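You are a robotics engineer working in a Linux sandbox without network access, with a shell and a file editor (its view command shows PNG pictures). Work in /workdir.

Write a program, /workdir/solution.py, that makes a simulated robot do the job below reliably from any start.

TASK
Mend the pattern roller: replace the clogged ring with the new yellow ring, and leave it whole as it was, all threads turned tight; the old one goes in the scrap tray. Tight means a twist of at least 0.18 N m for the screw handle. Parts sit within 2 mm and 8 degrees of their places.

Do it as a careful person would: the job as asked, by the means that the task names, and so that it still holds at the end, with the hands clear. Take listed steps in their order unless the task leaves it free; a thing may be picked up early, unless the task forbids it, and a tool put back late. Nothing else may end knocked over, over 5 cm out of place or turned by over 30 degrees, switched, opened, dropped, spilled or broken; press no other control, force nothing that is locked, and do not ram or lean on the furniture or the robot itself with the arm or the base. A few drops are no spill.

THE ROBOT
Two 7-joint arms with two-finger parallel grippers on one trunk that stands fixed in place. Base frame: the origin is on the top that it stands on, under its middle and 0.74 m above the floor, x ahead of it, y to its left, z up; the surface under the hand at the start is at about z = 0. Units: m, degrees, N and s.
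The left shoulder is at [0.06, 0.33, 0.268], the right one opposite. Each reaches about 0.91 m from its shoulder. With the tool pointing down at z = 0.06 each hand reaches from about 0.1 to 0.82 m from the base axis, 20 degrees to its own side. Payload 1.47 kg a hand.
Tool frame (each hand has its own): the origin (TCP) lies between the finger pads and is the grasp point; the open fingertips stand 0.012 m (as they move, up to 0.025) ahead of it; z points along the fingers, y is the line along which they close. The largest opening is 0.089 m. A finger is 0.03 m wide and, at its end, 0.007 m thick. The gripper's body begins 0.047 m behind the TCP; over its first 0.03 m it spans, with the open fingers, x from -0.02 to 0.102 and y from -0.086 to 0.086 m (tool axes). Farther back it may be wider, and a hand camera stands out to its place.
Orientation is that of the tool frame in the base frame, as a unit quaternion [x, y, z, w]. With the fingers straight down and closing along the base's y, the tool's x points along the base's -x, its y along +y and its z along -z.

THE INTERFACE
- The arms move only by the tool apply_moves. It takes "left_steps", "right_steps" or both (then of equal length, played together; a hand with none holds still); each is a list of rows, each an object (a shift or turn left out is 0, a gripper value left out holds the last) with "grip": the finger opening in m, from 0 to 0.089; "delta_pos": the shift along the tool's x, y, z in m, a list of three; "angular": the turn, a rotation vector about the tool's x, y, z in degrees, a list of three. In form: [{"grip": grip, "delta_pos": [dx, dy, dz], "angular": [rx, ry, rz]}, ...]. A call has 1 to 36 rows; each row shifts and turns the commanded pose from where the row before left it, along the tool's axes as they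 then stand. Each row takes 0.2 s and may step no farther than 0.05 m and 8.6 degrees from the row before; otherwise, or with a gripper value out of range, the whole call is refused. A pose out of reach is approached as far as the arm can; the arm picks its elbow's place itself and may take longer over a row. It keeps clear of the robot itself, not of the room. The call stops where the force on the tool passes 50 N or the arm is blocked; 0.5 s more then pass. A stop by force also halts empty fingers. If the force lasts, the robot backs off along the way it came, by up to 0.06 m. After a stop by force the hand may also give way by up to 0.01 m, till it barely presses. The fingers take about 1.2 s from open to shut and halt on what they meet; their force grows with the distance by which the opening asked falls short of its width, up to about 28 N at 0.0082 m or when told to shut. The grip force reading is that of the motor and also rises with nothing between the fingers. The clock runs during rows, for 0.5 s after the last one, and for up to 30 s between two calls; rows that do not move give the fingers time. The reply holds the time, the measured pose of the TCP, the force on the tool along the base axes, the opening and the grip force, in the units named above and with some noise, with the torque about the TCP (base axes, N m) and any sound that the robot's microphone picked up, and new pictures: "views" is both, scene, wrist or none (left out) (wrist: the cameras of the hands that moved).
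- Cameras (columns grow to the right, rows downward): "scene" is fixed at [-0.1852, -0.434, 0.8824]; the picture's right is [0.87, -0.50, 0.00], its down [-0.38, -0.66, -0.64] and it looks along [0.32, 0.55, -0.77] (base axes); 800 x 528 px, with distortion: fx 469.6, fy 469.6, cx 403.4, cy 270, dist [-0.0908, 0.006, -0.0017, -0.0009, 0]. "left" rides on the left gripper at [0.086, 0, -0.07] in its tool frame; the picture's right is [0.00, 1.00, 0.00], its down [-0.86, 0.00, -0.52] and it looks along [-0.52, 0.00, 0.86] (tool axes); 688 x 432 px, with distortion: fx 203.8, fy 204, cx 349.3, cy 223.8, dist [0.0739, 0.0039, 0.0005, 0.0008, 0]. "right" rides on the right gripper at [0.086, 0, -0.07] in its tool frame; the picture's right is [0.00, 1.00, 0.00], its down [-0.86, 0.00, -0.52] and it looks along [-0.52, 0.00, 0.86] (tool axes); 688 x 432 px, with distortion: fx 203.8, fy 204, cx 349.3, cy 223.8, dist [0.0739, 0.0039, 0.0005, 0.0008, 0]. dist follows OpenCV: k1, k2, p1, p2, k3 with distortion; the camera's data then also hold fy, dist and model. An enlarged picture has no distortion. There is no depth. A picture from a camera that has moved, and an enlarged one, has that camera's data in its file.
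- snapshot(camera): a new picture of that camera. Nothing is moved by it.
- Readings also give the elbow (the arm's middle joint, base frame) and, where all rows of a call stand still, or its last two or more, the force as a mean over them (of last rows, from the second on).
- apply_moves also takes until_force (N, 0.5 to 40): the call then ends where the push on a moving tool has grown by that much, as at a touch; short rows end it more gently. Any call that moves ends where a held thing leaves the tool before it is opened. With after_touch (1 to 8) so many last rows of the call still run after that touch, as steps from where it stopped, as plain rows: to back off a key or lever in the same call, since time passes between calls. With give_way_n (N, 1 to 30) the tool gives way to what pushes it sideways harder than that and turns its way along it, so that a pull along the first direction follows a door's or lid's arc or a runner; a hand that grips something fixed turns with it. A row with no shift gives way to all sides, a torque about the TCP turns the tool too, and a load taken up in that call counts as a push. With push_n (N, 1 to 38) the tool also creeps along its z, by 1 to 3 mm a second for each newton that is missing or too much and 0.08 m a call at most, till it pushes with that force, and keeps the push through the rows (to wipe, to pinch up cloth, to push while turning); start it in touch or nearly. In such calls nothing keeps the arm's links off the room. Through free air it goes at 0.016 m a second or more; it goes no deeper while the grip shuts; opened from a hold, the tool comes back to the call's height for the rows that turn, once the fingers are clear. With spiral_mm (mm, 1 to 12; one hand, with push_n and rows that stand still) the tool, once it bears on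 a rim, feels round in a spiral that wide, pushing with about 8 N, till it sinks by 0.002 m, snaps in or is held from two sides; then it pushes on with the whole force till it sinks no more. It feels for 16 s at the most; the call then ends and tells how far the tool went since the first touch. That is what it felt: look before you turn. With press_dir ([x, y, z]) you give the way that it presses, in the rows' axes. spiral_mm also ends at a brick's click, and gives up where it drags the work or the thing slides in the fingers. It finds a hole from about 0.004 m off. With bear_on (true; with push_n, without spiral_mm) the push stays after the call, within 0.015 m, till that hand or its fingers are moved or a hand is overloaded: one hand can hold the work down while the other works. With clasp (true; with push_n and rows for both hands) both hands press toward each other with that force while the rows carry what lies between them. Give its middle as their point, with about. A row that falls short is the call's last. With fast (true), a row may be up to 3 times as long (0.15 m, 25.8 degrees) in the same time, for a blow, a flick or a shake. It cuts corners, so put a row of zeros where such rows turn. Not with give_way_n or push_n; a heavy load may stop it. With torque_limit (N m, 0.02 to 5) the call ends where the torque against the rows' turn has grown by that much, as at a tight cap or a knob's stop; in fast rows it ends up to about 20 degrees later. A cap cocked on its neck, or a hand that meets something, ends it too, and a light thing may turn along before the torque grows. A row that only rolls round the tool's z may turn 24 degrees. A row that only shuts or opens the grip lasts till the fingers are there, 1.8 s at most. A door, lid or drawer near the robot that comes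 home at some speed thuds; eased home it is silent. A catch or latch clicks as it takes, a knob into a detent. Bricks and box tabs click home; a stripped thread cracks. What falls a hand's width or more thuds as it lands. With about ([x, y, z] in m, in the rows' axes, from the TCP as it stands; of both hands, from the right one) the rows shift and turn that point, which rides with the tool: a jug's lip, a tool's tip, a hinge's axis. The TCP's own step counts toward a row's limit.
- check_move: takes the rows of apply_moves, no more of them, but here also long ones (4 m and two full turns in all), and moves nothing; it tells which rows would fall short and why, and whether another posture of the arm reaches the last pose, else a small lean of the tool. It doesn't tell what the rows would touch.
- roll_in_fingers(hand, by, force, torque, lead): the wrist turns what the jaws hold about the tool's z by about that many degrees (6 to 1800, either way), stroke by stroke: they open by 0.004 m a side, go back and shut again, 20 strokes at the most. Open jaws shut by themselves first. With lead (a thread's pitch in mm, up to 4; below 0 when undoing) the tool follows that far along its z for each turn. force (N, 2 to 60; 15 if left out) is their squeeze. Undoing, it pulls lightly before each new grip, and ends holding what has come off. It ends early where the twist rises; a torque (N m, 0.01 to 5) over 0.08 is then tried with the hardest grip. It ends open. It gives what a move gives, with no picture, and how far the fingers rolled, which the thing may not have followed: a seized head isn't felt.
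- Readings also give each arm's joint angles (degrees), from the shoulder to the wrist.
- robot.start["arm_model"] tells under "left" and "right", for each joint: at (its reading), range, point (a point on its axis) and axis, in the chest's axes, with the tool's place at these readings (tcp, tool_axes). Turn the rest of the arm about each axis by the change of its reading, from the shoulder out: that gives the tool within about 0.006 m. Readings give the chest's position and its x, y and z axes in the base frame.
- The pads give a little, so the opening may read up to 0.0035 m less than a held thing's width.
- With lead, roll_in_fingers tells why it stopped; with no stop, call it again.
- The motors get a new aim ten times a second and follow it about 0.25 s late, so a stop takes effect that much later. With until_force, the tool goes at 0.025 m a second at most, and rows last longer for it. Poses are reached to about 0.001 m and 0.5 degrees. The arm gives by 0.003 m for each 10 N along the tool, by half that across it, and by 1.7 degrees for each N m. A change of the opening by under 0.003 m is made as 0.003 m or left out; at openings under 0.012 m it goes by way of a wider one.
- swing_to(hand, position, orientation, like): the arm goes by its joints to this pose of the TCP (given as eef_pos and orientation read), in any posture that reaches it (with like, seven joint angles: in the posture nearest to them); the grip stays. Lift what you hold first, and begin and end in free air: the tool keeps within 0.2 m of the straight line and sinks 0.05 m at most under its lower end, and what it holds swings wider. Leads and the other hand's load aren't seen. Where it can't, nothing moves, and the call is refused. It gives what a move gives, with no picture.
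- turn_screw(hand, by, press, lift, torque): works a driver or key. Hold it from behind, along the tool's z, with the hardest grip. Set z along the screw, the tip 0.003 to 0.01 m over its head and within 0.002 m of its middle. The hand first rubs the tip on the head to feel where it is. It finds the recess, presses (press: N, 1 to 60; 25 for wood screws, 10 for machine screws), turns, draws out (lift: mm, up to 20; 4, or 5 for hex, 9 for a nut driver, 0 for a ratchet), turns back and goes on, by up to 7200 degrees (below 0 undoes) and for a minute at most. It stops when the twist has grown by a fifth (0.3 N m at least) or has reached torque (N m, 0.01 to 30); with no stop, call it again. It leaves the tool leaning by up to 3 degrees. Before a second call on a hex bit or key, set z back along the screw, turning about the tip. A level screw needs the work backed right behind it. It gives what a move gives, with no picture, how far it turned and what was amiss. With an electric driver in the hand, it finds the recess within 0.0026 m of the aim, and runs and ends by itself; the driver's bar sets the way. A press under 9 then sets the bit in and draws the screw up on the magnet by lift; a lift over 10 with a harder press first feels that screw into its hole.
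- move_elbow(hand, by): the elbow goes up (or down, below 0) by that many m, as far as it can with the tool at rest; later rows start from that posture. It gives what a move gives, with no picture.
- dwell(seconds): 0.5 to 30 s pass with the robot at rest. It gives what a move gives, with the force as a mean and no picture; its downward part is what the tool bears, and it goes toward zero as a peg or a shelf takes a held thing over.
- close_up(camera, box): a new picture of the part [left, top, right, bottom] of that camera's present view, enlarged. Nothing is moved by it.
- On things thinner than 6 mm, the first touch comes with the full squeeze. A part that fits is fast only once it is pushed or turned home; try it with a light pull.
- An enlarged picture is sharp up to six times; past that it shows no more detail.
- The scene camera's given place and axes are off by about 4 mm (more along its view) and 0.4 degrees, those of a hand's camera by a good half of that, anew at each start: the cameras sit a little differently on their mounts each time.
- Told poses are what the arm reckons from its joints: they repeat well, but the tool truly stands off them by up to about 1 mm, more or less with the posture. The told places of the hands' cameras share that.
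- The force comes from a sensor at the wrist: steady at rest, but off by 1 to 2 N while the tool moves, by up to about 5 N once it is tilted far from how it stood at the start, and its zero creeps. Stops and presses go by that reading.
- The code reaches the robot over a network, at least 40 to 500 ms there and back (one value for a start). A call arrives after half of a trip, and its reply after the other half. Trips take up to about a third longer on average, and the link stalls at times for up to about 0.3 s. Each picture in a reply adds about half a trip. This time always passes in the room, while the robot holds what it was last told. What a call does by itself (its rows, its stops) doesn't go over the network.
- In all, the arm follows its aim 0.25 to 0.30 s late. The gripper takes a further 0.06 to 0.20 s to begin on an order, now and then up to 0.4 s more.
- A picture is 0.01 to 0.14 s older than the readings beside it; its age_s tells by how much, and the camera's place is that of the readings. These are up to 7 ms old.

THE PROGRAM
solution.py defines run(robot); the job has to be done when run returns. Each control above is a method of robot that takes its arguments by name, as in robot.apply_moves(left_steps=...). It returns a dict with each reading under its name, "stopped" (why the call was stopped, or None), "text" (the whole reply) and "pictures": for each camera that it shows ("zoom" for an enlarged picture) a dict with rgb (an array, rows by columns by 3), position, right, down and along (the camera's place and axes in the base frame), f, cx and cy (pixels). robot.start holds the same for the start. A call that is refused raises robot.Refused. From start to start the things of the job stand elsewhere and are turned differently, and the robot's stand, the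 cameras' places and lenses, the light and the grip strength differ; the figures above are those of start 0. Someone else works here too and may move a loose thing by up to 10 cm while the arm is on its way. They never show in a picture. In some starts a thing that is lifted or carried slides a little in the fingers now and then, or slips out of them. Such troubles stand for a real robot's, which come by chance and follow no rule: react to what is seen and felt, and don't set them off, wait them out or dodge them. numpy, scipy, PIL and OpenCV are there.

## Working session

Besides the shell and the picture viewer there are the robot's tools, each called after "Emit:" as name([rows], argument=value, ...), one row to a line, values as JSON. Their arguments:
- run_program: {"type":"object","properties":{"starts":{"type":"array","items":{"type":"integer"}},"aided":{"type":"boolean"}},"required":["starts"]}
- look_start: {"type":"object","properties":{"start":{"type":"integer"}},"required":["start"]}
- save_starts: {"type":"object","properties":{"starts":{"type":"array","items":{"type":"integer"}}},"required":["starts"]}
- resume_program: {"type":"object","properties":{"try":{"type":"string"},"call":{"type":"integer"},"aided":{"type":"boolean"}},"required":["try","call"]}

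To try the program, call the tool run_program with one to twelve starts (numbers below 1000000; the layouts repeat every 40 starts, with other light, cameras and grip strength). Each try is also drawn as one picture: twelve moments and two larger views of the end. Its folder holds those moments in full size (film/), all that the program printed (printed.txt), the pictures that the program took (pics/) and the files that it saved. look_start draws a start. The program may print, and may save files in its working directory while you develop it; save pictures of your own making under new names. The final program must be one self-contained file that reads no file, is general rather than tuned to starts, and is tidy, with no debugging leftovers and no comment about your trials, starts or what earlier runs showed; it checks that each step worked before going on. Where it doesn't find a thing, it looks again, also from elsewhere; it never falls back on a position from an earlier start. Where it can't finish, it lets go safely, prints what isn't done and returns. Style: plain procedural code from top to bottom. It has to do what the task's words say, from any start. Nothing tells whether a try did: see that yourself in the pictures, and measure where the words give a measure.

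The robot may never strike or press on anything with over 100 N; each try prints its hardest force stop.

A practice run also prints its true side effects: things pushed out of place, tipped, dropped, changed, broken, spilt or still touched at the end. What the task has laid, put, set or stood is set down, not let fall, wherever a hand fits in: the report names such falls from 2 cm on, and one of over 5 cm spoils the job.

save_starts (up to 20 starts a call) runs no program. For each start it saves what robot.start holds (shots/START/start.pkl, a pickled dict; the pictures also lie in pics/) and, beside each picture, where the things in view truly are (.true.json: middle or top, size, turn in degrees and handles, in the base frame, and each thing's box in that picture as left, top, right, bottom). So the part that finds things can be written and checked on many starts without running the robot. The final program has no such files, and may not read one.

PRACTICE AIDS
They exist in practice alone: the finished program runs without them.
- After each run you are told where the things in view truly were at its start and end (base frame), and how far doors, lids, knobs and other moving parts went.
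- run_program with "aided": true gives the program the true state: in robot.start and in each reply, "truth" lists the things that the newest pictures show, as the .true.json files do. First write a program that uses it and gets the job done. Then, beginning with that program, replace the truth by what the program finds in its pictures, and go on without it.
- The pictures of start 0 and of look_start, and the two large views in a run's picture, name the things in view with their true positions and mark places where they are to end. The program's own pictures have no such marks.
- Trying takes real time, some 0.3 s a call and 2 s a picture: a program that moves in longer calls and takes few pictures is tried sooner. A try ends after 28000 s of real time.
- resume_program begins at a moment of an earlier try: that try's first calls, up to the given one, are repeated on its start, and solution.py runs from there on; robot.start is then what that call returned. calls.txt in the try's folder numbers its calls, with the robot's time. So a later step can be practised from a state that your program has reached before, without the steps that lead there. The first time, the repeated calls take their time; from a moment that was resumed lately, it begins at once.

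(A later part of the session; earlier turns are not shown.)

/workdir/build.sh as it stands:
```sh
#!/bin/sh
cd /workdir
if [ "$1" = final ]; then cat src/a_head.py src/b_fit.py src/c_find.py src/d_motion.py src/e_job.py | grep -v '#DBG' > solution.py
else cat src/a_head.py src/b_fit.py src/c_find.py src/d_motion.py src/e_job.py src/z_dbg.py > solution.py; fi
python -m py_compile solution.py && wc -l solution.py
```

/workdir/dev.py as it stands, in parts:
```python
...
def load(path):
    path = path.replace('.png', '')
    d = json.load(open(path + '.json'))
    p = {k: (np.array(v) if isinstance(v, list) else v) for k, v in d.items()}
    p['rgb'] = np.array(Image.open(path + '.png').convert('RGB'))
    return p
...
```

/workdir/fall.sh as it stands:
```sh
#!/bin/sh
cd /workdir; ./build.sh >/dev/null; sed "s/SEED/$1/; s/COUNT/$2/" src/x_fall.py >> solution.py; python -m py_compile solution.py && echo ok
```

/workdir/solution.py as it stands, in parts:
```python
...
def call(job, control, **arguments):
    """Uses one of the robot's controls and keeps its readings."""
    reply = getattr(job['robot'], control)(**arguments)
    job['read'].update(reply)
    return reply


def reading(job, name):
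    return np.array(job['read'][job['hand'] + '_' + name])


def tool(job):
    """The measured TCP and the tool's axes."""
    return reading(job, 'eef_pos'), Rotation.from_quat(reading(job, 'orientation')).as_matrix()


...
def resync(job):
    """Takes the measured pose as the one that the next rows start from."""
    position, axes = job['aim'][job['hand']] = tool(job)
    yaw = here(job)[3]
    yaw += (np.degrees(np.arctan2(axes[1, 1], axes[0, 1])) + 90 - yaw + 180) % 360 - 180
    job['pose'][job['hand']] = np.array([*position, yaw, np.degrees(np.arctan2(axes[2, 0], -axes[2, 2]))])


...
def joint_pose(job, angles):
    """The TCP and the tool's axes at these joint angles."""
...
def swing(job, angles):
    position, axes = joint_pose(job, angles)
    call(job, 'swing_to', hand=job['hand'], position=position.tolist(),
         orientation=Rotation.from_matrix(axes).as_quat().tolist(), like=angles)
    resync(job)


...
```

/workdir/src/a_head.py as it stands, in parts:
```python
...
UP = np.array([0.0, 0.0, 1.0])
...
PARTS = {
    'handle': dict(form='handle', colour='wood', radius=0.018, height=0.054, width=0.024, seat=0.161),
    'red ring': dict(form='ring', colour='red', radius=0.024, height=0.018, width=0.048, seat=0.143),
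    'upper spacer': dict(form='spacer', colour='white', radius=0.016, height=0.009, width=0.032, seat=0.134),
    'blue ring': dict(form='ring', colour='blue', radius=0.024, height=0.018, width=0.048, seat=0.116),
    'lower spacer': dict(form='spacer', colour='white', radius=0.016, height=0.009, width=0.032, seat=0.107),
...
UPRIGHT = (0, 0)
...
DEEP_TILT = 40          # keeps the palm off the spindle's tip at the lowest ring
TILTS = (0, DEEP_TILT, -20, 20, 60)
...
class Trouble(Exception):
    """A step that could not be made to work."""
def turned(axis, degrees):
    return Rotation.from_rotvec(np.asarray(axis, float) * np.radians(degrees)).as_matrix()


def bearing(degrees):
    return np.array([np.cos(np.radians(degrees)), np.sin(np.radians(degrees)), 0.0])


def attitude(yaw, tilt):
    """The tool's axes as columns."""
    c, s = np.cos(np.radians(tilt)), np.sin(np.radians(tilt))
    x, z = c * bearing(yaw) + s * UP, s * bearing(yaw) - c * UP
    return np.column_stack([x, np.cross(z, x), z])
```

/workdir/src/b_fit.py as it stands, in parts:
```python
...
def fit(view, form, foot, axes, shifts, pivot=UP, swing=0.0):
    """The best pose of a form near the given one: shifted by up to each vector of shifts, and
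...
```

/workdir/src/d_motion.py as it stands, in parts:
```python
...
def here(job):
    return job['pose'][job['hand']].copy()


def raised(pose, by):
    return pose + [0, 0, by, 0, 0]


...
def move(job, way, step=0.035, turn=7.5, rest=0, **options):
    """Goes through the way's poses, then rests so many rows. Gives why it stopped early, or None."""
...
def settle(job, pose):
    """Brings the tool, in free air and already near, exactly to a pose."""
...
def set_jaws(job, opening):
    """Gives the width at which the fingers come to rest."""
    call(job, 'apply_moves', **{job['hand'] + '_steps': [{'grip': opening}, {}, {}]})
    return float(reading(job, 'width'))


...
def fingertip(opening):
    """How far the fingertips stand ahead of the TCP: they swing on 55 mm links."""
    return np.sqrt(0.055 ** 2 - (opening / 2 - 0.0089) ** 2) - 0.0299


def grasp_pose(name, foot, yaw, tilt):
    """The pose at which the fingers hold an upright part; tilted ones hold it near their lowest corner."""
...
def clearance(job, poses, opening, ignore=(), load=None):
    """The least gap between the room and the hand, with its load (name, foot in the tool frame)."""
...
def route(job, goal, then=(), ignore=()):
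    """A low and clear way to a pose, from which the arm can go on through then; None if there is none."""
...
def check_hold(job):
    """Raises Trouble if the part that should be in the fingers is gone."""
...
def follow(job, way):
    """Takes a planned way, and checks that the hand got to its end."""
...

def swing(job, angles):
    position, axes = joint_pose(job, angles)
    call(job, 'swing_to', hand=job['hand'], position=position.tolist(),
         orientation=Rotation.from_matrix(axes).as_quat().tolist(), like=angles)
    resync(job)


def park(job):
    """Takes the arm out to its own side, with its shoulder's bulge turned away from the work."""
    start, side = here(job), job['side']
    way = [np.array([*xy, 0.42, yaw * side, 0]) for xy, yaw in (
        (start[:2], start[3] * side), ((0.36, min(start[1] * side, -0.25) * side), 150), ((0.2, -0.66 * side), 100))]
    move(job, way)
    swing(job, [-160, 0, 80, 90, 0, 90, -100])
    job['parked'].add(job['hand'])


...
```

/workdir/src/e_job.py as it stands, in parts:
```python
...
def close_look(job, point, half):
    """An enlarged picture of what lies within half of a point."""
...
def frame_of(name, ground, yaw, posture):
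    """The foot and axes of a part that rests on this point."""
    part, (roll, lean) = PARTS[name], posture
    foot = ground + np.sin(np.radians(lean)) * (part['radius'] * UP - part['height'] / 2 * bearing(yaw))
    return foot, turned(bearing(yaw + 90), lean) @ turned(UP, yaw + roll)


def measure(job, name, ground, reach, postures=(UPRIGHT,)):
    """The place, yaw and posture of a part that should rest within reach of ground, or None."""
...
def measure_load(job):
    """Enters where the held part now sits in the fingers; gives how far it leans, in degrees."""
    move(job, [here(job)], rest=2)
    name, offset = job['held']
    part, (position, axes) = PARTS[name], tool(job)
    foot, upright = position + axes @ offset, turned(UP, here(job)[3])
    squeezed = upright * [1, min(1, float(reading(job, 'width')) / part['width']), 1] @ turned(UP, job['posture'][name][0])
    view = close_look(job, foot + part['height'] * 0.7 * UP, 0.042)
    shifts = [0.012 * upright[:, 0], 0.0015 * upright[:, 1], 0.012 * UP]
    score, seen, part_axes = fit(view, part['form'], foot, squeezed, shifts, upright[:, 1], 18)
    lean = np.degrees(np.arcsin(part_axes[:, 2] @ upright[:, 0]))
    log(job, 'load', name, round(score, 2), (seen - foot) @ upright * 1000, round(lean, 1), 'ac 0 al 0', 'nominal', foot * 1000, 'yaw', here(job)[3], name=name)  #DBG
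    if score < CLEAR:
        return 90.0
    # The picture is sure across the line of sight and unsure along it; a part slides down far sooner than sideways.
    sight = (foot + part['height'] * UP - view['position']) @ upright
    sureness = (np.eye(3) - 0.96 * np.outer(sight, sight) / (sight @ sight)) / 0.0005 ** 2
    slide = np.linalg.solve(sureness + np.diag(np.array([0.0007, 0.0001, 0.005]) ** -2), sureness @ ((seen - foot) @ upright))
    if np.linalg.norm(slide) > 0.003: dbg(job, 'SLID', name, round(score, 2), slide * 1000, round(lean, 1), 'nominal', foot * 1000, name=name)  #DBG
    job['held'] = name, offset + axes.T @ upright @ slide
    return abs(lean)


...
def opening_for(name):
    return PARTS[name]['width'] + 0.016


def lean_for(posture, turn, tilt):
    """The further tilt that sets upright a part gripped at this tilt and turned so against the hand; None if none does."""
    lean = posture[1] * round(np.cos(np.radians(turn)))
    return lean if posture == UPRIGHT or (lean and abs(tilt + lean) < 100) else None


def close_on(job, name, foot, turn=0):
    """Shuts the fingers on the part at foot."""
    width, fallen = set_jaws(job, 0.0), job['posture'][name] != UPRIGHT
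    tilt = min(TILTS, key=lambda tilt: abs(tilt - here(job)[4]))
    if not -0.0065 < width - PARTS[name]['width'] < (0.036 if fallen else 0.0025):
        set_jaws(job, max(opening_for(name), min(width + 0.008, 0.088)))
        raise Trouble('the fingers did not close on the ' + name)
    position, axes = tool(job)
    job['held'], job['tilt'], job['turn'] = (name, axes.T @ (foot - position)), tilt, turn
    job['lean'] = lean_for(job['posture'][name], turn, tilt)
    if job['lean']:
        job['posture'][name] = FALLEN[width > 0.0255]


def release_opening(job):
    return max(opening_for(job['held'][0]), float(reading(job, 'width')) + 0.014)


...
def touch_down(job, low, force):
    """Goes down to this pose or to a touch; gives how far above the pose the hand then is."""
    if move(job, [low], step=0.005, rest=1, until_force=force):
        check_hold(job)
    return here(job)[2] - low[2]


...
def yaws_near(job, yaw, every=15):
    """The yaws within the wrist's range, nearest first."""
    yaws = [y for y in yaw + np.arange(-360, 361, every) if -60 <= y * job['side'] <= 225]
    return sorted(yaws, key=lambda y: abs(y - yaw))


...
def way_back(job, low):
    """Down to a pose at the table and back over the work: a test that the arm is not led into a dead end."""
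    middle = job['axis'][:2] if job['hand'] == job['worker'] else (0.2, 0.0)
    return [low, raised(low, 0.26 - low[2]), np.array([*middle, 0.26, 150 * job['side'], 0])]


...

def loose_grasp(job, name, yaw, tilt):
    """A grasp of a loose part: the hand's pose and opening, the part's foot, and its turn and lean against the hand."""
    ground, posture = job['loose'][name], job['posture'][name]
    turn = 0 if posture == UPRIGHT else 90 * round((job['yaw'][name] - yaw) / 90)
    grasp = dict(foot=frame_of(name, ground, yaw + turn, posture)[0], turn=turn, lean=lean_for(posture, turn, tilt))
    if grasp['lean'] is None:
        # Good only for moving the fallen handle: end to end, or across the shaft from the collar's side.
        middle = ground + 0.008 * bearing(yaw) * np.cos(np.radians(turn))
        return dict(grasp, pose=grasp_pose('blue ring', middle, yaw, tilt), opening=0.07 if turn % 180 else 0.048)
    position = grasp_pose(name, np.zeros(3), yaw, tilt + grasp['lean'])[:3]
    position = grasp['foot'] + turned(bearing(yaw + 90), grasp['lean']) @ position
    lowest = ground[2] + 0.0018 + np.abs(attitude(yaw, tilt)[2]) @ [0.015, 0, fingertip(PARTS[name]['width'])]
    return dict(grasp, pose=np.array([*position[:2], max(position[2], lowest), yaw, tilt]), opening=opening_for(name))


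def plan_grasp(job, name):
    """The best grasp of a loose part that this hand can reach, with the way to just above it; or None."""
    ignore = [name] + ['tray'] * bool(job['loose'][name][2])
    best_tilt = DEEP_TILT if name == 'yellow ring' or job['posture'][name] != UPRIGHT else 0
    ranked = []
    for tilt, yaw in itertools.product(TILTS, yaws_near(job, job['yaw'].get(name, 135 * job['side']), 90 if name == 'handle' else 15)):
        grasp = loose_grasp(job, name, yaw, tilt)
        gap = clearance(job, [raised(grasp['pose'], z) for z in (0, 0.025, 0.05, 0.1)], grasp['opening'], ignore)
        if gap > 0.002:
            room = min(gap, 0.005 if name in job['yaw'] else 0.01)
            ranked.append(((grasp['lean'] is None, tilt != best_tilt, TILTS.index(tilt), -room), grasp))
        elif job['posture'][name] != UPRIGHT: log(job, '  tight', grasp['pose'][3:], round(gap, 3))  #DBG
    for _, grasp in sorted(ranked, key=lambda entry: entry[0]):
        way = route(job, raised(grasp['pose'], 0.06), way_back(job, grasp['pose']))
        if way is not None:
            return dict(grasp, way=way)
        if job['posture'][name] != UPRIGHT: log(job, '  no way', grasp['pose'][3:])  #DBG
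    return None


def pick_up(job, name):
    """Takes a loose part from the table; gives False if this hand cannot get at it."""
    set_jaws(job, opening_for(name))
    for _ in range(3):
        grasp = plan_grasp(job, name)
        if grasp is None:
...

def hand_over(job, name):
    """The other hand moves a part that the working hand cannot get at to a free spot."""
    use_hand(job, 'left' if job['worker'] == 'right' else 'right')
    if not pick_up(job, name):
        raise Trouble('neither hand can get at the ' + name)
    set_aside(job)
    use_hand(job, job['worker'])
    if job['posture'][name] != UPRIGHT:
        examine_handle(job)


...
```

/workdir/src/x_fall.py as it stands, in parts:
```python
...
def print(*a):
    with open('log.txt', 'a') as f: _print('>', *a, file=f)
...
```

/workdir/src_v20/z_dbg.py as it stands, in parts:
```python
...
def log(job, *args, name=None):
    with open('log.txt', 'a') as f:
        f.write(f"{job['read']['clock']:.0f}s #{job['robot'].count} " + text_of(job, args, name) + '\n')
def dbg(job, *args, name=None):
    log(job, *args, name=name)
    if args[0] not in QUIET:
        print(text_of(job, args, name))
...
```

```bash
cd /workdir; sed -n '456,468p' runs/027_start5/calls.txt | cut -c1-260; sed -n '510,520p' runs/027_start10/calls.txt | cut -c1-260; python - <<'E'
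import pickle,glob
s=pickle.load(open(sorted(glob.glob('shots/*/start.pkl'))[0],'rb'))
for h in ('left','right'): print(h, s['arm_model'][h]['range'], s['arm_model'][h]['at'])
E
```

```text
456 857.0 s apply_moves
457 858.3 s apply_moves
458 858.6 s close_up
459 860.0 s check_move
460 860.4 s check_move
461 860.7 s check_move
462 864.7 s apply_moves
463 866.2 s apply_moves
464 869.1 s apply_moves
465 878.0 s apply_moves
466 882.1 s apply_moves
467 882.4 s check_move
468 887.9 s apply_moves
510 823.4 s apply_moves
511 824.7 s apply_moves
512 826.9 s apply_moves
513 828.2 s apply_moves
514 829.9 s apply_moves
515 831.1 s apply_moves
516 835.2 s apply_moves
517 837.5 s apply_moves
518 838.9 s apply_moves
519 839.8 s apply_moves
520 839.9 s check_move
left [[-175.0, 175.0], [-116.0, 118.0], [-175.0, 175.0], [-3.0, 181.0], [-175.0, 175.0], [-95.0, 178.0], [-175.0, 175.0]] [-37.19, -25.86, 9.02, 122.55, 3.93, 83.23, 150.46]
right [[-175.0, 175.0], [-116.0, 118.0], [-175.0, 175.0], [-3.0, 181.0], [-175.0, 175.0], [-95.0, 178.0], [-175.0, 175.0]] [40.79, -3.94, 12.93, 89.93, 0.91, 93.92, -126.26]
```

```bash
cd /workdir; ./build.sh >/dev/null; cat >> solution.py <<'E'

def run(robot):
    job = dict(robot=robot, read=dict(robot.start), aim={}, pose={}, hand='left', side=-1, held=None)
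    print(robot.start.keys())
    print(robot.start['left_joint angles'], robot.start['left_elbow'], robot.start['left_eef_pos'])
    r = robot.dwell(seconds=0.5); print(r['text'][:900])
E
```

```text
(no output)
```

Emit:
resume_program(try="027_start5", call=465)

```text
start 5: the program ran to its end; ended at 880 s after 1 calls; force stops 0; side effects: pr handle is still touched; pr handle was dropped, not set down; picture: runs/028_start5/film.png
truly, at the start (base frame, m): green ring middle [0.07, -0.14, 0.071], turned 90.0 degrees; yellow ring middle [0.15, -0.034, 0.009], turned -21.0 degrees; blue ring middle [0.07, -0.14, 0.125], turned 90.0 degrees; red ring middle [0.07, -0.14, 0.152], turned 90.0 degrees; screw handle middle [0.07, -0.14, 0.188], turned 90.0 degrees; clogged ring middle [0.07, -0.14, 0.098], turned 90.0 degrees; scrap top [0.12, 0.16, 0.004], turned 90.0 degrees
truly, at the end (base frame, m): green ring middle [0.07, -0.14, 0.071], turned 88.0 degrees; yellow ring middle [0.15, -0.034, 0.009], turned -21.0 degrees; blue ring middle [0.07, -0.14, 0.125], turned 88.0 degrees; red ring middle [0.07, -0.139, 0.152], turned 83.0 degrees; clogged ring middle [0.07, -0.14, 0.098], turned 88.0 degrees; scrap top [0.12, 0.16, 0.004], turned 90.0 degrees; round tile middle [0.13, -0.77, 0.006], turned 90.0 degrees; square tile middle [0.13, -0.7, 0.006], turned 115.0 degrees; oblong tile middle [0.05, -0.77, 0.006], turned 125.0 degrees; spacer strip middle [0.195, 0.625, 0.017], turned 90.0 degrees; jumbo hangtag middle [0.075, -0.92, 0.017], turned 90.0 degrees; arched tile middle [0.05, -0.7, 0.006], turned 70.0 degrees; spacer strip middle [0.195, 0.575, 0.017], turned 90.0 degrees; oval tile middle [0.13, -0.63, 0.006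], turned 60.0 degrees; spacer strip middle [0.195, 0.525, 0.017], turned 90.0 degrees; back cover middle [0.07, 0.75, 0.045], turned 90.0 degrees
dict_keys(['stopped', 'text', 'clock', 'left_eef_pos', 'left_orientation', 'left_force', 'left_ft_torque', 'left_width', 'left_grip_force', 'left_joint angles', 'left_elbow', 'right_eef_pos', 'right_orientation', 'right_force', 'right_ft_torque', 'right_width', 'right_grip_force', 'right_joint angles', 'right_elbow', "left joints allow a turn about the tool's z of", 'chest position', 'chest axes', 'pictures', 'arm_model'])
[-112.2, 82.1, 152.4, 95.6, -64.0, 149.4, -96.6] [-0.0251, 0.602, 0.354] [0.2002, 0.6592, 0.4193]
clock: 879.4
left_eef_pos: [0.2002, 0.6591, 0.4193]
left_orientation: [-0.644, 0.765, -0.001, -0.001]
left_force: [0.1, 0.3, -0.7]
left_mean force: [0.1, 0.19, -0.69]
left_ft_torque: [-0.06, 0.0, -0.01]
left_width: 0.0265
left_grip_force: 25.9
left_joint angles: [-112.2, 82.1, 152.4, 95.6, -64.0, 149.4, -96.6]
left_elbow: [-0.0251, 0.602, 0.354]
right_eef_pos: [0.1422, -0.7934, 0.392]
right_orientation: [0.985, 0.174, 0.002, 0.001]
right_force: [-0.2, 0.2, -0.2]
right_mean force: [-0.18, 0.06, -0.25]
right_ft_torque: [-0.01, -0.01, -0.01]
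right_width: 0.0887
right_grip_force: 0.0
right_joint angles: [-148.8, -0.3, 68.5, 90.1, 0.5, 90.0, -100.4]
right_elbow: [0.0701, -0.381, 0.5608]
chest position: [0.0001, -0.0001, 0.268]
chest axes: [[1.0, 0.0, 0.0], [0.0, 1.0, 0.0], [0.0, 0.0, 1.0]]
```

```bash
cd /workdir; ./build.sh >/dev/null; cat >> solution.py <<'E'

def run(robot):
    job = dict(robot=robot, read=dict(robot.start), aim={}, pose={'left': np.array([0,0,0,-100.,0])}, hand='left', side=-1, held=None)
    resync(job)
    a = np.array(robot.start['left_joint angles']); b = np.array([-160, 0, 80, 90, 0, 90, -100.])
    for k in np.linspace(0, 1, 6): print(k, joint_pose(job, a + (b - a) * k)[0])
    r = call(job, 'move_elbow', hand='left', by=0.3); print(r['text'][:300]); print(reading(job, 'joint angles'), reading(job, 'elbow'))
    try:
        swing(job, list(b)); print(reading(job, 'joint angles'))
    except robot.Refused as e: print(e)
E
```

```text
(no output)
```

Emit:
resume_program(try="027_start5", call=465)

```text
start 5: the program ran to its end; ended at 881 s after 2 calls; force stops 0; side effects: pr handle is still touched; pr handle was dropped, not set down; picture: runs/029_start5/film.png
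truly, at the start (base frame, m): green ring middle [0.07, -0.14, 0.071], turned 90.0 degrees; yellow ring middle [0.15, -0.034, 0.009], turned -21.0 degrees; blue ring middle [0.07, -0.14, 0.125], turned 90.0 degrees; red ring middle [0.07, -0.14, 0.152], turned 90.0 degrees; screw handle middle [0.07, -0.14, 0.188], turned 90.0 degrees; clogged ring middle [0.07, -0.14, 0.098], turned 90.0 degrees; scrap top [0.12, 0.16, 0.004], turned 90.0 degrees
truly, at the end (base frame, m): green ring middle [0.07, -0.14, 0.071], turned 88.0 degrees; yellow ring middle [0.15, -0.034, 0.009], turned -21.0 degrees; blue ring middle [0.07, -0.14, 0.125], turned 88.0 degrees; red ring middle [0.07, -0.139, 0.152], turned 83.0 degrees; screw handle middle [0.201, 0.663, 0.407], turned 169.0 degrees; clogged ring middle [0.07, -0.14, 0.098], turned 88.0 degrees; scrap top [0.12, 0.16, 0.004], turned 90.0 degrees; round tile middle [0.13, -0.77, 0.006], turned 90.0 degrees; square tile middle [0.13, -0.7, 0.006], turned 115.0 degrees; oblong tile middle [0.05, -0.77, 0.006], turned 125.0 degrees; spacer strip middle [0.195, 0.625, 0.017], turned 90.0 degrees; jumbo hangtag middle [0.075, -0.92, 0.017], turned 90.0 degrees; arched tile middle [0.05, -0.7, 0.006], turned 70.0 degrees; spacer strip middle [0.195, 0.575, 0.017], turned 90.0 degrees; oval tile middle [0.13, -0.63, 0.006], turned 60.0 degrees; spacer strip middle [0.195, 0.525, 0.017], turned 90.0 degrees
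0.0 [0.2   0.659 0.419]
0.2 [0.231 0.629 0.425]
0.4 [0.251 0.627 0.406]
0.6000000000000001 [0.251 0.658 0.381]
0.8 [0.218 0.721 0.369]
1.0 [0.142 0.794 0.392]
clock: 880.1
left_eef_pos: [0.2001, 0.6587, 0.4193]
left_orientation: [-0.644, 0.765, -0.001, -0.001]
left_force: [0.1, 0.2, -0.8]
left_ft_torque: [-0.07, 0.01, -0.01]
left_width: 0.0265
left_grip_force: 26.1
left_joint angles: [-172.5, 38.3, 134.0, 103.9, -27.2, 103.4, -138.1]
left_elbow: [-0.0871,
[-172.5   38.3  134.   103.9  -27.2  103.4 -138.1] [-0.087  0.388  0.521]
it found no way there; nothing moved
```

```bash
cd /workdir; ./build.sh >/dev/null; cat >> solution.py <<'E'

def run(robot):
    job = dict(robot=robot, read=dict(robot.start), aim={}, pose={'left': np.array([0,0,0,-100.,0])}, hand='left', side=-1, held=None)
    resync(job)
    a = np.array(robot.start['left_joint angles']); b = np.array([-160, 0, 80, 90, 0, 90, -100.])
    for k in (0.25, 0.5, 0.75, 1):
        try:
            swing(job, list(a + (b - a) * k)); print(k, reading(job, 'joint angles'), tool(job)[0], tool(job)[1][:, 2], job['read']['clock'])
        except robot.Refused as e: print(k, e)
E
```

```text
(no output)
```

Emit:
resume_program(try="027_start5", call=465)

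```text
start 5: the program ran to its end; ended at 884 s after 4 calls; force stops 0; side effects: pr handle is still touched; pr handle was dropped, not set down; picture: runs/030_start5/film.png
truly, at the start (base frame, m): green ring middle [0.07, -0.14, 0.071], turned 90.0 degrees; yellow ring middle [0.15, -0.034, 0.009], turned -21.0 degrees; blue ring middle [0.07, -0.14, 0.125], turned 90.0 degrees; red ring middle [0.07, -0.14, 0.152], turned 90.0 degrees; screw handle middle [0.07, -0.14, 0.188], turned 90.0 degrees; clogged ring middle [0.07, -0.14, 0.098], turned 90.0 degrees; scrap top [0.12, 0.16, 0.004], turned 90.0 degrees
truly, at the end (base frame, m): green ring middle [0.07, -0.14, 0.071], turned 88.0 degrees; yellow ring middle [0.15, -0.034, 0.009], turned -21.0 degrees; blue ring middle [0.07, -0.14, 0.125], turned 88.0 degrees; red ring middle [0.07, -0.139, 0.152], turned 83.0 degrees; screw handle middle [0.226, 0.704, 0.357], turned -140.0 degrees; clogged ring middle [0.07, -0.14, 0.098], turned 88.0 degrees; scrap top [0.12, 0.16, 0.004], turned 90.0 degrees; spacer strip middle [0.195, 0.625, 0.017], turned 90.0 degrees; spacer strip middle [0.195, 0.575, 0.017], turned 90.0 degrees; round tile middle [0.13, -0.77, 0.006], turned 90.0 degrees; back cover middle [0.07, 0.75, 0.045], turned 90.0 degrees; spacer strip middle [0.195, 0.525, 0.017], turned 90.0 degrees; square tile middle [0.13, -0.7, 0.006], turned 115.0 degrees; oblong tile middle [0.05, -0.77, 0.006], turned 125.0 degrees; jumbo hangtag middle [0.075, -0.92, 0.017], turned 90.0 degrees; arched tile middle [0.05, -0.7, 0.006], turned 70.0 degrees
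0.25 [-123.8   61.6  134.2   94.   -48.   134.8  -97.3] [0.237 0.625 0.422] [-0.161 -0.047 -0.986] 880.4
0.5 [-135.1   42.7  116.9   92.8  -33.1  120.5  -97.2] [0.254 0.638 0.393] [-0.203 -0.18  -0.962] 881.8
0.75 [-147.4   22.4   98.9   91.3  -17.5  105.4  -97.7] [0.23  0.703 0.37 ] [-0.093 -0.224 -0.97 ] 883.2
1 it found no way there; nothing moved
```

```bash
cd /workdir; ./build.sh >/dev/null; cat >> solution.py <<'E'

def run(robot):
    job = dict(robot=robot, read=dict(robot.start), aim={}, pose={'left': np.array([0,0,0,-100.,0])}, hand='left', side=-1, held=None)
    resync(job)
    a = np.array(robot.start['left_joint angles']); b = np.array([-160, 0, 80, 90, 0, 90, -100.]); c = np.array([-60, -20, -10, 105, 0, 95, -150.])
    for k, t in (('work', c), (0.75, a + (b - a) * 0.75), ('park', b), (0.9, a + (b - a) * 0.9), ('park', b), ('park2', [-149, 0, 69, 90, 0, 90, -100]), ('park3', [-140, -5, 60, 90, 0, 90, -100]), ('work', c)):
        try:
            swing(job, list(t)); print(k, reading(job, 'joint angles'), tool(job)[0], tool(job)[1][:, 2], job['read']['clock'])
        except robot.Refused as e: print(k, e)
E
```

```text
(no output)
```

Emit:
resume_program(try="027_start5", call=465)

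```text
start 5: the program ran to its end; ended at 890 s after 8 calls; force stops 0; side effects: pr handle is still touched; pr handle was dropped, not set down; picture: runs/031_start5/film.png
truly, at the start (base frame, m): green ring middle [0.07, -0.14, 0.071], turned 90.0 degrees; yellow ring middle [0.15, -0.034, 0.009], turned -21.0 degrees; blue ring middle [0.07, -0.14, 0.125], turned 90.0 degrees; red ring middle [0.07, -0.14, 0.152], turned 90.0 degrees; screw handle middle [0.07, -0.14, 0.188], turned 90.0 degrees; clogged ring middle [0.07, -0.14, 0.098], turned 90.0 degrees; scrap top [0.12, 0.16, 0.004], turned 90.0 degrees
truly, at the end (base frame, m): green ring middle [0.07, -0.14, 0.071], turned 88.0 degrees; yellow ring middle [0.15, -0.034, 0.009], turned -21.0 degrees; blue ring middle [0.07, -0.14, 0.125], turned 88.0 degrees; red ring middle [0.07, -0.139, 0.152], turned 83.0 degrees; screw handle middle [0.178, 0.674, 0.407], turned -171.0 degrees; clogged ring middle [0.07, -0.14, 0.098], turned 88.0 degrees; scrap top [0.12, 0.16, 0.004], turned 90.0 degrees; round tile middle [0.13, -0.77, 0.006], turned 90.0 degrees; square tile middle [0.13, -0.7, 0.006], turned 115.0 degrees; oblong tile middle [0.05, -0.77, 0.006], turned 125.0 degrees; spacer strip middle [0.195, 0.625, 0.017], turned 90.0 degrees; jumbo hangtag middle [0.075, -0.92, 0.017], turned 90.0 degrees; arched tile middle [0.05, -0.7, 0.006], turned 70.0 degrees; spacer strip middle [0.195, 0.575, 0.017], turned 90.0 degrees; oval tile middle [0.13, -0.63, 0.006], turned 60.0 degrees; back cover middle [0.07, 0.75, 0.045], turned 90.0 degrees
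work it found no way there; nothing moved
0.75 [-147.    22.2   98.5   91.1  -17.3  105.4  -97.6] [0.231 0.704 0.37 ] [-0.093 -0.226 -0.97 ] 880.7
park it found no way there; nothing moved
0.9 [-153.5    6.9   84.6   90.4   -5.2   96.  -100.4] [0.187 0.758 0.375] [-0.016 -0.124 -0.992] 882.5
park [-154.3    0.2   74.5   89.9   -0.1   90.2  -99.7] [0.142 0.793 0.392] [ 0.004 -0.003 -1.   ] 883.8
park2 [-154.2    0.6   74.6   89.7   -0.5   90.4  -99.5] [0.142 0.793 0.392] [ 0.001 -0.004 -1.   ] 885.8
park3 [-134.9   -4.7   55.3   90.2   -0.4   89.9  -99.6] [0.151 0.786 0.412] [-0.065  0.058 -0.996] 887.4
work [ -56.8  -20.2  -12.4  105.    -0.8   95.2 -149. ] [0.178 0.67  0.419] [ 0.055 -0.028 -0.998] 889.9
```

```bash
cd /workdir; grep -E "measure|FALLEN" runs/027_start29/log.txt | cut -c1-200 | head -16; grep -E "measure handle" runs/027_start{20,5,10}/log.txt | cut -c1-170 | awk '{print $5,$6,$7}' | tr '\n' ';' | cut -c1-1500
```

```text
251s #146 measure handle [0.155 0.348 0.264] [132.911 107.441   0.   ] 69 | [0.132, 0.105, 0.019] y-110.0 t107
251s #146 FALLEN handle [0.133 0.107 0.   ] 69.45 (0, 97) | [0.132, 0.105, 0.019] y-110.0 t107
264s #151 measure handle [0.278] [127.591  94.623   0.   ] 67 | [0.132, 0.105, 0.019] y-110.0 t107
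290s #173 measure handle [0.144 0.36  0.266] [133.04  107.311   0.   ] 70 | [0.132, 0.105, 0.019] y-110.0 t107
290s #173 FALLEN handle [0.133 0.107 0.   ] 69.75 (0, 97) | [0.132, 0.105, 0.019] y-110.0 t107
305s #178 measure handle [0.255] [128.046  94.493   0.   ] 66 | [0.132, 0.105, 0.019] y-110.0 t107
347s #204 measure handle [0.165 0.373 0.275] [132.975 107.636   0.   ] 70 | [0.132, 0.105, 0.019] y-110.0 t107
347s #204 FALLEN handle [0.133 0.108 0.   ] 69.75 (0, 97) | [0.132, 0.105, 0.019] y-110.0 t107
361s #209 measure handle [0.261] [131.735 102.104   0.   ] 71 | [0.132, 0.105, 0.019] y-110.0 t107
387s #231 measure handle [0.155 0.367 0.266] [132.976 107.441   0.   ] 69 | [0.132, 0.105, 0.019] y-110.0 t107
387s #231 FALLEN handle [0.133 0.107 0.   ] 69.45 (0, 97) | [0.132, 0.105, 0.019] y-110.0 t107
401s #236 measure handle [0.261] [127.462  94.493   0.   ] 66 | [0.132, 0.105, 0.019] y-110.0 t107
427s #258 measure handle [0.156 0.346 0.258] [133.17  107.636   0.   ] 70 | [0.132, 0.105, 0.019] y-110.0 t107
427s #258 FALLEN handle [0.133 0.108 0.   ] 69.75 (0, 97) | [0.132, 0.105, 0.019] y-110.0 t107
441s #263 measure handle [0.261] [127.85   94.819   0.   ] 67 | [0.132, 0.105, 0.019] y-110.0 t107
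483s #289 measure handle [0.176 0.356 0.273] [132.846 107.506   0.   ] 69 | [0.132, 0.105, 0.019] y-110.0 t107
[0.127 0.616 0.376];[0.494] [ 296.248;[0.421] [181.189 88.441;[0.11 0.496 0.387];[0.414] [223.076 -44.052;[0.411] [180.994 87.531;[0.237 0.49 0.403];[0.443] [ 175.54;[0.411] [181.189 88.311;[0.192 0.623 0.411];[0.502] [327.687 174.78;[0.42] [181.189 88.181;[0.164 0.66 0.349];[0.547] [344.633 349.77;[0.419] [180.734 87.856;[0.157 0.551 0.401];[0.565] [ 172.624;[0.411] [ 73.416;[0.222 0.508 0.363];[0.581] [118.336 -69.947;[0.211 0.597 0.377];[0.549] [ 193.56;[0.406] [ 72.961;[0.148 0.352 0.403];[0.375] [ 221.244;[0.21 0.354 0.464];[0.399] [ 193.625;[0.195 0.435 0.494];[0.441] [180.41 34.949;[0.234 0.452 0.461];[0.415] [198.91 81.489;[0.266 0.426 0.507];[0.335] [215.795 158.443;[0.426] [ 82.216;[0.047 0.122 0.122];[0.062 0.147 0.141];[0.072 0.206 0.161];[0.42] [ 81.826;[0.693 0.19 0.177];[0.515] [158.375 102.13;[0.424] [ 82.671;[0.123 0.472 0.422];[0.531] [240.541 31.301;[0.453] [ 81.696;[0.189] [ 77.341;[0.146] [ 89.041;[0.136] [ 71.946;[0.179 0.261 0.258];[0.152 0.406 0.367];[0.173] [ 71.946;[0.168] [ 83.841;[0.202] [ 88.196;[0.215 0.344 0.3;[0.23 0.342 0.322];[0.241 0.352 0.332];[0.21 0.33 0.426];
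```

```bash
cd /workdir; cp -r src src_v27; python - <<'E'
import re
p='src/d_motion.py'; s=open(p).read()
old=s[s.index("def swing(job, angles):"):s.index("def park(job):")]
new='''def swing_once(job, angles):
    position, axes = joint_pose(job, angles)
    call(job, 'swing_to', hand=job['hand'], position=position.tolist(),
         orientation=Rotation.from_matrix(axes).as_quat().tolist(), like=list(map(float, angles)))
    resync(job)


def swing(job, angles):
    """Takes the arm by its joints to a posture; by short stages, all well over the table, where it finds no way at once."""
    try:
        swing_once(job, angles)
    except job['robot'].Refused:
        stages = np.linspace(reading(job, 'joint angles'), angles, 11)[1:]
        if min(joint_pose(job, stage)[0][2] for stage in stages) < 0.28:
            raise
        for stage in stages:
            swing_once(job, stage)


'''
s=s.replace(old,new); open(p,'w').write(s)

p='src/e_job.py'; s=open(p).read()
old=s[s.index("    squeezed = upright * [1, min(1"):s.index("    lean = np.degrees(np.arcsin(part_axes")]
new='''    share = float(reading(job, 'width')) / part['width']
    squeezed = upright * [1, min(1, share), 1]
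    rolls = range(0, 90, 15) if name == 'handle' and share > 1.02 else [0]
    view = close_look(job, foot + part['height'] * 0.7 * UP, 0.042)
    shifts = [0.012 * upright[:, 0], 0.0015 * upright[:, 1], 0.012 * UP]
    fits = [fit(view, part['form'], foot, squeezed @ turned(UP, roll), shifts, upright[:, 1], 18) for roll in rolls]
    score, seen, part_axes = max(fits, key=lambda one: one[0])
'''
s=s.replace(old,new)
old=s[s.index("def close_on(job"):s.index("def release_opening")]
new='''def close_on(job, name, foot, turn=0):
    """Shuts the fingers on the part at foot, which is turned so against the hand."""
    width = set_jaws(job, 0.0)
    tilt = min(TILTS, key=lambda tilt: abs(tilt - here(job)[4]))
    if not -0.0065 < width - PARTS[name]['width'] < (0.036 if turn or job['posture'][name] != UPRIGHT else 0.0025):
        set_jaws(job, max(opening_for(name), min(width + 0.008, 0.088)))
        raise Trouble('the fingers did not close on the ' + name)
    position, axes = tool(job)
    job['held'], job['tilt'], job['turn'] = (name, axes.T @ (foot - position)), tilt, turn
    job['lean'] = lean_for(job['posture'][name], turn, tilt)


'''
s=s.replace(old,new)
old=s[s.index("def loose_grasp(job"):s.index("def hand_over(job")]
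new='''def loose_grasp(job, name, yaw, tilt):
    """A grasp of a loose part: the hand's pose and opening, the part's foot, and its turn and lean against the hand."""
    ground, posture = job['loose'][name], job['posture'][name]
    turn = 45 * round((job['yaw'][name] - yaw) / 45) % (90 if posture == UPRIGHT else 360) if name == 'handle' else 0
    grasp = dict(foot=frame_of(name, ground, yaw + turn, posture)[0], turn=turn, lean=lean_for(posture, turn, tilt))
    if grasp['lean'] is None:
        # Good only for moving the fallen handle: end to end, or across the shaft from the collar's side.
        middle = ground + 0.008 * bearing(yaw) * np.cos(np.radians(turn))
        return dict(grasp, pose=grasp_pose('blue ring', middle, yaw, tilt), opening=0.07 if turn % 180 else 0.048)
    position = grasp_pose(name, np.zeros(3), yaw, tilt + grasp['lean'])[:3]
    position = grasp['foot'] + turned(bearing(yaw + 90), grasp['lean']) @ position
    lowest = ground[2] + 0.0018 + np.abs(attitude(yaw, tilt)[2]) @ [0.015, 0, fingertip(PARTS[name]['width'])]
    return dict(grasp, pose=np.array([*position[:2], max(position[2], lowest), yaw, tilt]), opening=opening_for(name))


def plan_grasp(job, name):
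    """The best grasp of a loose part that this hand can reach, with the way to just above it; or None."""
    ignore, fallen = [name] + ['tray'] * bool(job['loose'][name][2]), job['posture'][name] != UPRIGHT
    best_tilt = DEEP_TILT if name == 'yellow ring' or fallen else 0
    yaws = yaws_near(job, job['yaw'].get(name, 135 * job['side']), 90 if fallen else 45 if name == 'handle' else 15)
    ranked = []
    for tilt, yaw in itertools.product(TILTS, yaws):
        grasp = loose_grasp(job, name, yaw, tilt)
        gap = clearance(job, [raised(grasp['pose'], z) for z in (0, 0.025, 0.05, 0.1)], grasp['opening'], ignore)
        if gap > 0.002:
            room = min(gap, 0.005 if name in job['yaw'] else 0.01)
            ranked.append(((grasp['lean'] is None, grasp['turn'] % 90, tilt != best_tilt, TILTS.index(tilt), -room), grasp))
        elif name == 'handle': log(job, '  tight', grasp['pose'][3:], round(gap, 3))  #DBG
    for _, grasp in sorted(ranked, key=lambda entry: entry[0]):
        way = route(job, raised(grasp['pose'], 0.06), way_back(job, grasp['pose']))
        if way is not None:
            return dict(grasp, way=way)
        if name == 'handle': log(job, '  no way', grasp['pose'][3:])  #DBG
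    return None


def pick_up(job, name):
    """Takes a loose part from the table; gives False if this hand cannot get at it."""
    set_jaws(job, opening_for(name))
    for _ in range(3):
        grasp = plan_grasp(job, name)
        if grasp is None:
            return False
        if grasp['pose'][4] != (DEEP_TILT if name == 'yellow ring' else 0) or grasp['lean'] != 0 or grasp['turn']: dbg(job, 'odd grasp', name, grasp['pose'], grasp['lean'])  #DBG
        follow(job, grasp['way'])
        (yaw, tilt), twist = grasp['pose'][3:], 0.0
        found = measure(job, name, job['loose'][name], 0.012, [job['posture'][name]])
        if found is None and job['posture'][name] == UPRIGHT:
            raise Trouble('the ' + name + ' is no longer where it was')
        if found is not None:
            twist = (found[1] - yaw - grasp['turn'] + 45) % 90 - 45 if name == 'handle' else 0.0
            job['loose'][name], job['yaw'][name] = found[0], yaw + grasp['turn'] + twist
        if abs(twist) < 8:
            break
    grasp = loose_grasp(job, name, yaw + twist, tilt)
    if grasp['opening'] > opening_for(name):
        set_jaws(job, grasp['opening'])
    settle(job, raised(grasp['pose'], 0.045))
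    if touch_down(job, grasp['pose'], 5) > 0.002:
        raise Trouble('the fingers did not get round the ' + name)
    close_on(job, name, grasp['foot'], grasp['turn'])
    del job['loose'][name]
    move(job, [raised(grasp['pose'], 0.04)], step=0.015, rest=3)
    check_hold(job)
    return True


'''
s=s.replace(old,new); open(p,'w').write(s)
E
./fall.sh 0 5
```

```text
ok
```

Emit:
run_program(starts=[16,3,29,5,10,17], aided=true)

```text
start 16: the program ran to its end; ended at 763 s after 344 calls; force stops 0; side effects: none; picture: runs/032_start16/film.png
truly, at the start (base frame, m): green ring middle [0.13, 0.14, 0.071], turned -90.0 degrees; yellow ring middle [0.162, 0.0, 0.009], turned 121.0 degrees; blue ring middle [0.13, 0.14, 0.125], turned -90.0 degrees; red ring middle [0.13, 0.14, 0.152], turned -90.0 degrees; screw handle middle [0.13, 0.14, 0.188], turned -90.0 degrees; clogged ring middle [0.13, 0.14, 0.098], turned -90.0 degrees; scrap top [0.08, -0.16, 0.004], turned -90.0 degrees; pattern roller leaflet middle [0.37, 0.068, 0.133], turned -96.0 degrees
truly, at the end (base frame, m): green ring middle [0.13, 0.14, 0.071], turned -89.0 degrees; yellow ring middle [0.162, 0.0, 0.009], turned 121.0 degrees; blue ring middle [0.13, 0.14, 0.125], turned -89.0 degrees; red ring middle [0.13, 0.14, 0.152], turned -89.0 degrees; screw handle middle [0.233, 0.09, 0.015], turned -90.0 degrees; clogged ring middle [0.13, 0.14, 0.098], turned -89.0 degrees; scrap top [0.08, -0.16, 0.004], turned -90.0 degrees; pattern roller leaflet middle [0.37, 0.068, 0.133], turned -96.0 degrees; roller spindle middle [0.13, 0.14, 0.091], turned -89.0 degrees; back cover middle [0.13, -0.75, 0.045], turned -90.0 degrees; yellow page middle [0.17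, -0.615, 0.018], turned -90.0 degrees; journal leaflet middle [0.439, -0.75, 0.133], turned -90.0 degrees; spacer strip middle [0.005, -0.625, 0.017], turned -90.0 degrees

start 3: the program ran to its end; ended at 757 s after 343 calls; force stops 0; side effects: none; picture: runs/032_start3/film.png
truly, at the start (base frame, m): green ring middle [0.08, 0.09, 0.071], turned -90.0 degrees; yellow ring middle [0.149, -0.03, 0.009], turned -127.0 degrees; blue ring middle [0.08, 0.09, 0.125], turned -90.0 degrees; red ring middle [0.08, 0.09, 0.152], turned -90.0 degrees; screw handle middle [0.08, 0.09, 0.188], turned -90.0 degrees; clogged ring middle [0.08, 0.09, 0.098], turned -90.0 degrees; scrap top [0.081, -0.144, 0.004], turned 99.0 degrees; pattern roller leaflet middle [0.321, 0.026, 0.133], turned -83.0 degrees
truly, at the end (base frame, m): green ring middle [0.08, 0.09, 0.071], turned -88.0 degrees; yellow ring middle [0.149, -0.03, 0.009], turned -127.0 degrees; blue ring middle [0.08, 0.09, 0.125], turned -88.0 degrees; red ring middle [0.08, 0.09, 0.152], turned -88.0 degrees; screw handle middle [0.142, 0.121, 0.02], turned 105.0 degrees; clogged ring middle [0.08, 0.09, 0.098], turned -88.0 degrees; scrap top [0.081, -0.144, 0.004], turned 99.0 degrees; pattern roller leaflet middle [0.321, 0.026, 0.133], turned -83.0 degrees; back cover middle [0.08, -0.8, 0.045], turned -90.0 degrees; journal leaflet middle [0.389, -0.8, 0.133], turned -90.0 degrees; roller spindle middle [0.08, 0.09, 0.091], turned -88.0 degrees; yellow page middle [0.12, -0.665, 0.018], turned -90.0 degrees; blue page middle [0.12, -0.575, 0.018], turned -90.0 degrees; spacer strip middle [-0.045, -0.675, 0.017], turned -90.0 degrees

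start 29: the program ran to its end; ended at 801 s after 419 calls; force stops 0; side effects: none; picture: runs/032_start29/film.png
truly, at the start (base frame, m): green ring middle [0.13, 0.04, 0.071], turned -90.0 degrees; yellow ring middle [0.233, -0.01, 0.009], turned -53.0 degrees; blue ring middle [0.13, 0.04, 0.125], turned -90.0 degrees; red ring middle [0.13, 0.04, 0.152], turned -90.0 degrees; screw handle middle [0.13, 0.04, 0.188], turned -90.0 degrees; clogged ring middle [0.13, 0.04, 0.098], turned -90.0 degrees; scrap top [0.153, -0.172, 0.004], turned 46.0 degrees; pattern roller leaflet middle [0.405, 0.111, 0.133], turned -85.0 degrees; roller spindle middle [0.13, 0.04, 0.091], turned -90.0 degrees
truly, at the end (base frame, m): green ring middle [0.13, 0.039, 0.071], turned -90.0 degrees; yellow ring middle [0.231, -0.011, 0.009], turned -52.0 degrees; blue ring middle [0.13, 0.039, 0.125], turned -90.0 degrees; red ring middle [0.13, 0.039, 0.152], turned -90.0 degrees; screw handle middle [0.29, 0.003, 0.015], turned -121.0 degrees; clogged ring middle [0.13, 0.039, 0.098], turned -90.0 degrees; scrap top [0.153, -0.172, 0.004], turned 46.0 degrees; pattern roller leaflet middle [0.406, 0.111, 0.133], turned -85.0 degrees; roller spindle middle [0.13, 0.04, 0.091], turned -90.0 degrees; back cover middle [0.13, -0.85, 0.045], turned -90.0 degrees; yellow page middle [0.17, -0.715, 0.018], turned -90.0 degrees; spacer strip middle [0.005, -0.725, 0.017], turned -90.0 degrees; blue page middle [0.17, -0.625, 0.018], turned -90.0 degrees; spacer strip middle [0.005, -0.675, 0.017], turned -90.0 degrees; journal leaflet middle [0.439, -0.85, 0.133], turned -90.0 degrees; spacer strip middle [0.005, -0.625, 0.017], turned -90.0 degrees

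start 5: the program ran to its end; ended at 974 s after 468 calls; force stops 0; side effects: pr handle on the floor; picture: runs/032_start5/film.png
truly, at the start (base frame, m): green ring middle [0.07, -0.14, 0.071], turned 90.0 degrees; yellow ring middle [0.15, -0.034, 0.009], turned -21.0 degrees; blue ring middle [0.07, -0.14, 0.125], turned 90.0 degrees; red ring middle [0.07, -0.14, 0.152], turned 90.0 degrees; screw handle middle [0.07, -0.14, 0.188], turned 90.0 degrees; clogged ring middle [0.07, -0.14, 0.098], turned 90.0 degrees; scrap top [0.12, 0.16, 0.004], turned 90.0 degrees
truly, at the end (base frame, m): green ring middle [0.07, -0.14, 0.071], turned 92.0 degrees; yellow ring middle [0.15, -0.034, 0.009], turned -21.0 degrees; blue ring middle [0.07, -0.14, 0.125], turned 92.0 degrees; red ring middle [0.07, -0.14, 0.152], turned 92.0 degrees; screw handle middle [0.779, 0.145, -0.724], turned -29.0 degrees; clogged ring middle [0.07, -0.14, 0.098], turned 92.0 degrees; scrap top [0.12, 0.16, 0.004], turned 90.0 degrees; scrap tray middle [0.12, 0.16, 0.011], turned 90.0 degrees; round tile middle [0.13, -0.77, 0.006], turned 90.0 degrees; square tile middle [0.13, -0.7, 0.006], turned 115.0 degrees; oblong tile middle [0.05, -0.77, 0.006], turned 125.0 degrees; jumbo hangtag middle [0.075, -0.92, 0.017], turned 90.0 degrees; arched tile middle [0.05, -0.7, 0.006], turned 70.0 degrees; roller spindle middle [0.07, -0.14, 0.091], turned 92.0 degrees; oval tile middle [0.13, -0.63, 0.006], turned 60.0 degrees; triangular tile middle [0.048, -0.631, 0.006], turned 110.0 degrees

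start 10: the program ran to its end; ended at 355 s after 191 calls; force stops 0; side effects: pr core was pushed out of place; picture: runs/032_start10/film.png
truly, at the start (base frame, m): yellow ring middle [0.184, -0.015, 0.009], turned 117.0 degrees; spacer middle [0.08, 0.09, 0.111], turned -90.0 degrees; blue ring middle [0.08, 0.09, 0.125], turned -90.0 degrees; spacer middle [0.08, 0.09, 0.138], turned -90.0 degrees; red ring middle [0.08, 0.09, 0.152], turned -90.0 degrees; screw handle middle [0.08, 0.09, 0.188], turned -90.0 degrees; clogged ring middle [0.08, 0.09, 0.098], turned -90.0 degrees; scrap top [0.136, -0.119, 0.004], turned 180.0 degrees; pattern roller leaflet middle [0.378, 0.077, 0.133], turned -89.0 degrees
truly, at the end (base frame, m): green ring middle [0.088, 0.086, 0.097], turned -92.0 degrees; spacer middle [0.09, 0.085, 0.111], turned -92.0 degrees; yellow ring middle [0.184, -0.015, 0.009], turned 117.0 degrees; spacer middle [0.093, 0.084, 0.137], turned -92.0 degrees; blue ring middle [0.095, 0.083, 0.151], turned -92.0 degrees; spacer middle [0.097, 0.082, 0.164], turned -92.0 degrees; red ring middle [0.099, 0.082, 0.177], turned -92.0 degrees; screw handle middle [0.104, 0.08, 0.221], turned -121.0 degrees; clogged ring middle [0.091, 0.085, 0.124], turned -92.0 degrees; scrap top [0.136, -0.119, 0.004], turned 180.0 degrees; roller spindle middle [0.09, 0.086, 0.117], turned -90.0 degrees; pattern roller leaflet middle [0.378, 0.077, 0.133], turned -89.0 degrees; jumbo hangtag middle [0.075, 0.87, 0.017], turned -90.0 degrees; oblong tile middle [0.1, 0.72, 0.006], turned -55.0 degrees; hangtag leaflet middle [0.389, 0.87, 0.133], turned -90.0 degrees; scrap tray middle [0.136, -0.119, 0.011], turned 180.0 degrees

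start 17: the program ran to its end; ended at 3175 s after 1448 calls; force stops 0; side effects: pressed on long bench with the arm or base; picture: runs/032_start17/film.png
truly, at the start (base frame, m): green ring middle [0.13, 0.14, 0.071], turned -90.0 degrees; yellow ring middle [0.125, 0.017, 0.009], turned 62.0 degrees; blue ring middle [0.13, 0.14, 0.125], turned -90.0 degrees; red ring middle [0.13, 0.14, 0.152], turned -90.0 degrees; screw handle middle [0.13, 0.14, 0.188], turned -90.0 degrees; clogged ring middle [0.13, 0.14, 0.098], turned -90.0 degrees; scrap top [0.08, -0.16, 0.004], turned -90.0 degrees; pattern roller leaflet middle [0.376, 0.108, 0.133], turned -90.0 degrees; roller spindle middle [0.13, 0.14, 0.091], turned -90.0 degrees
truly, at the end (base frame, m): green ring middle [0.13, 0.14, 0.071], turned -94.0 degrees; yellow ring middle [0.125, 0.017, 0.009], turned 62.0 degrees; blue ring middle [0.13, 0.14, 0.125], turned -94.0 degrees; red ring middle [0.13, 0.14, 0.152], turned -94.0 degrees; screw handle middle [0.168, 0.049, 0.015], turned 82.0 degrees; clogged ring middle [0.13, 0.14, 0.098], turned -94.0 degrees; scrap top [0.08, -0.16, 0.004], turned -90.0 degrees; pattern roller leaflet middle [0.378, 0.109, 0.133], turned -90.0 degrees; roller spindle middle [0.13, 0.14, 0.091], turned -90.0 degrees; back cover middle [0.13, -0.75, 0.045], turned -90.0 degrees; yellow page middle [0.17, -0.615, 0.018], turned -90.0 degrees; journal leaflet middle [0.439, -0.75, 0.133], turned -90.0 degrees; spacer strip middle [0.005, -0.625, 0.017], turned -90.0 degrees
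```

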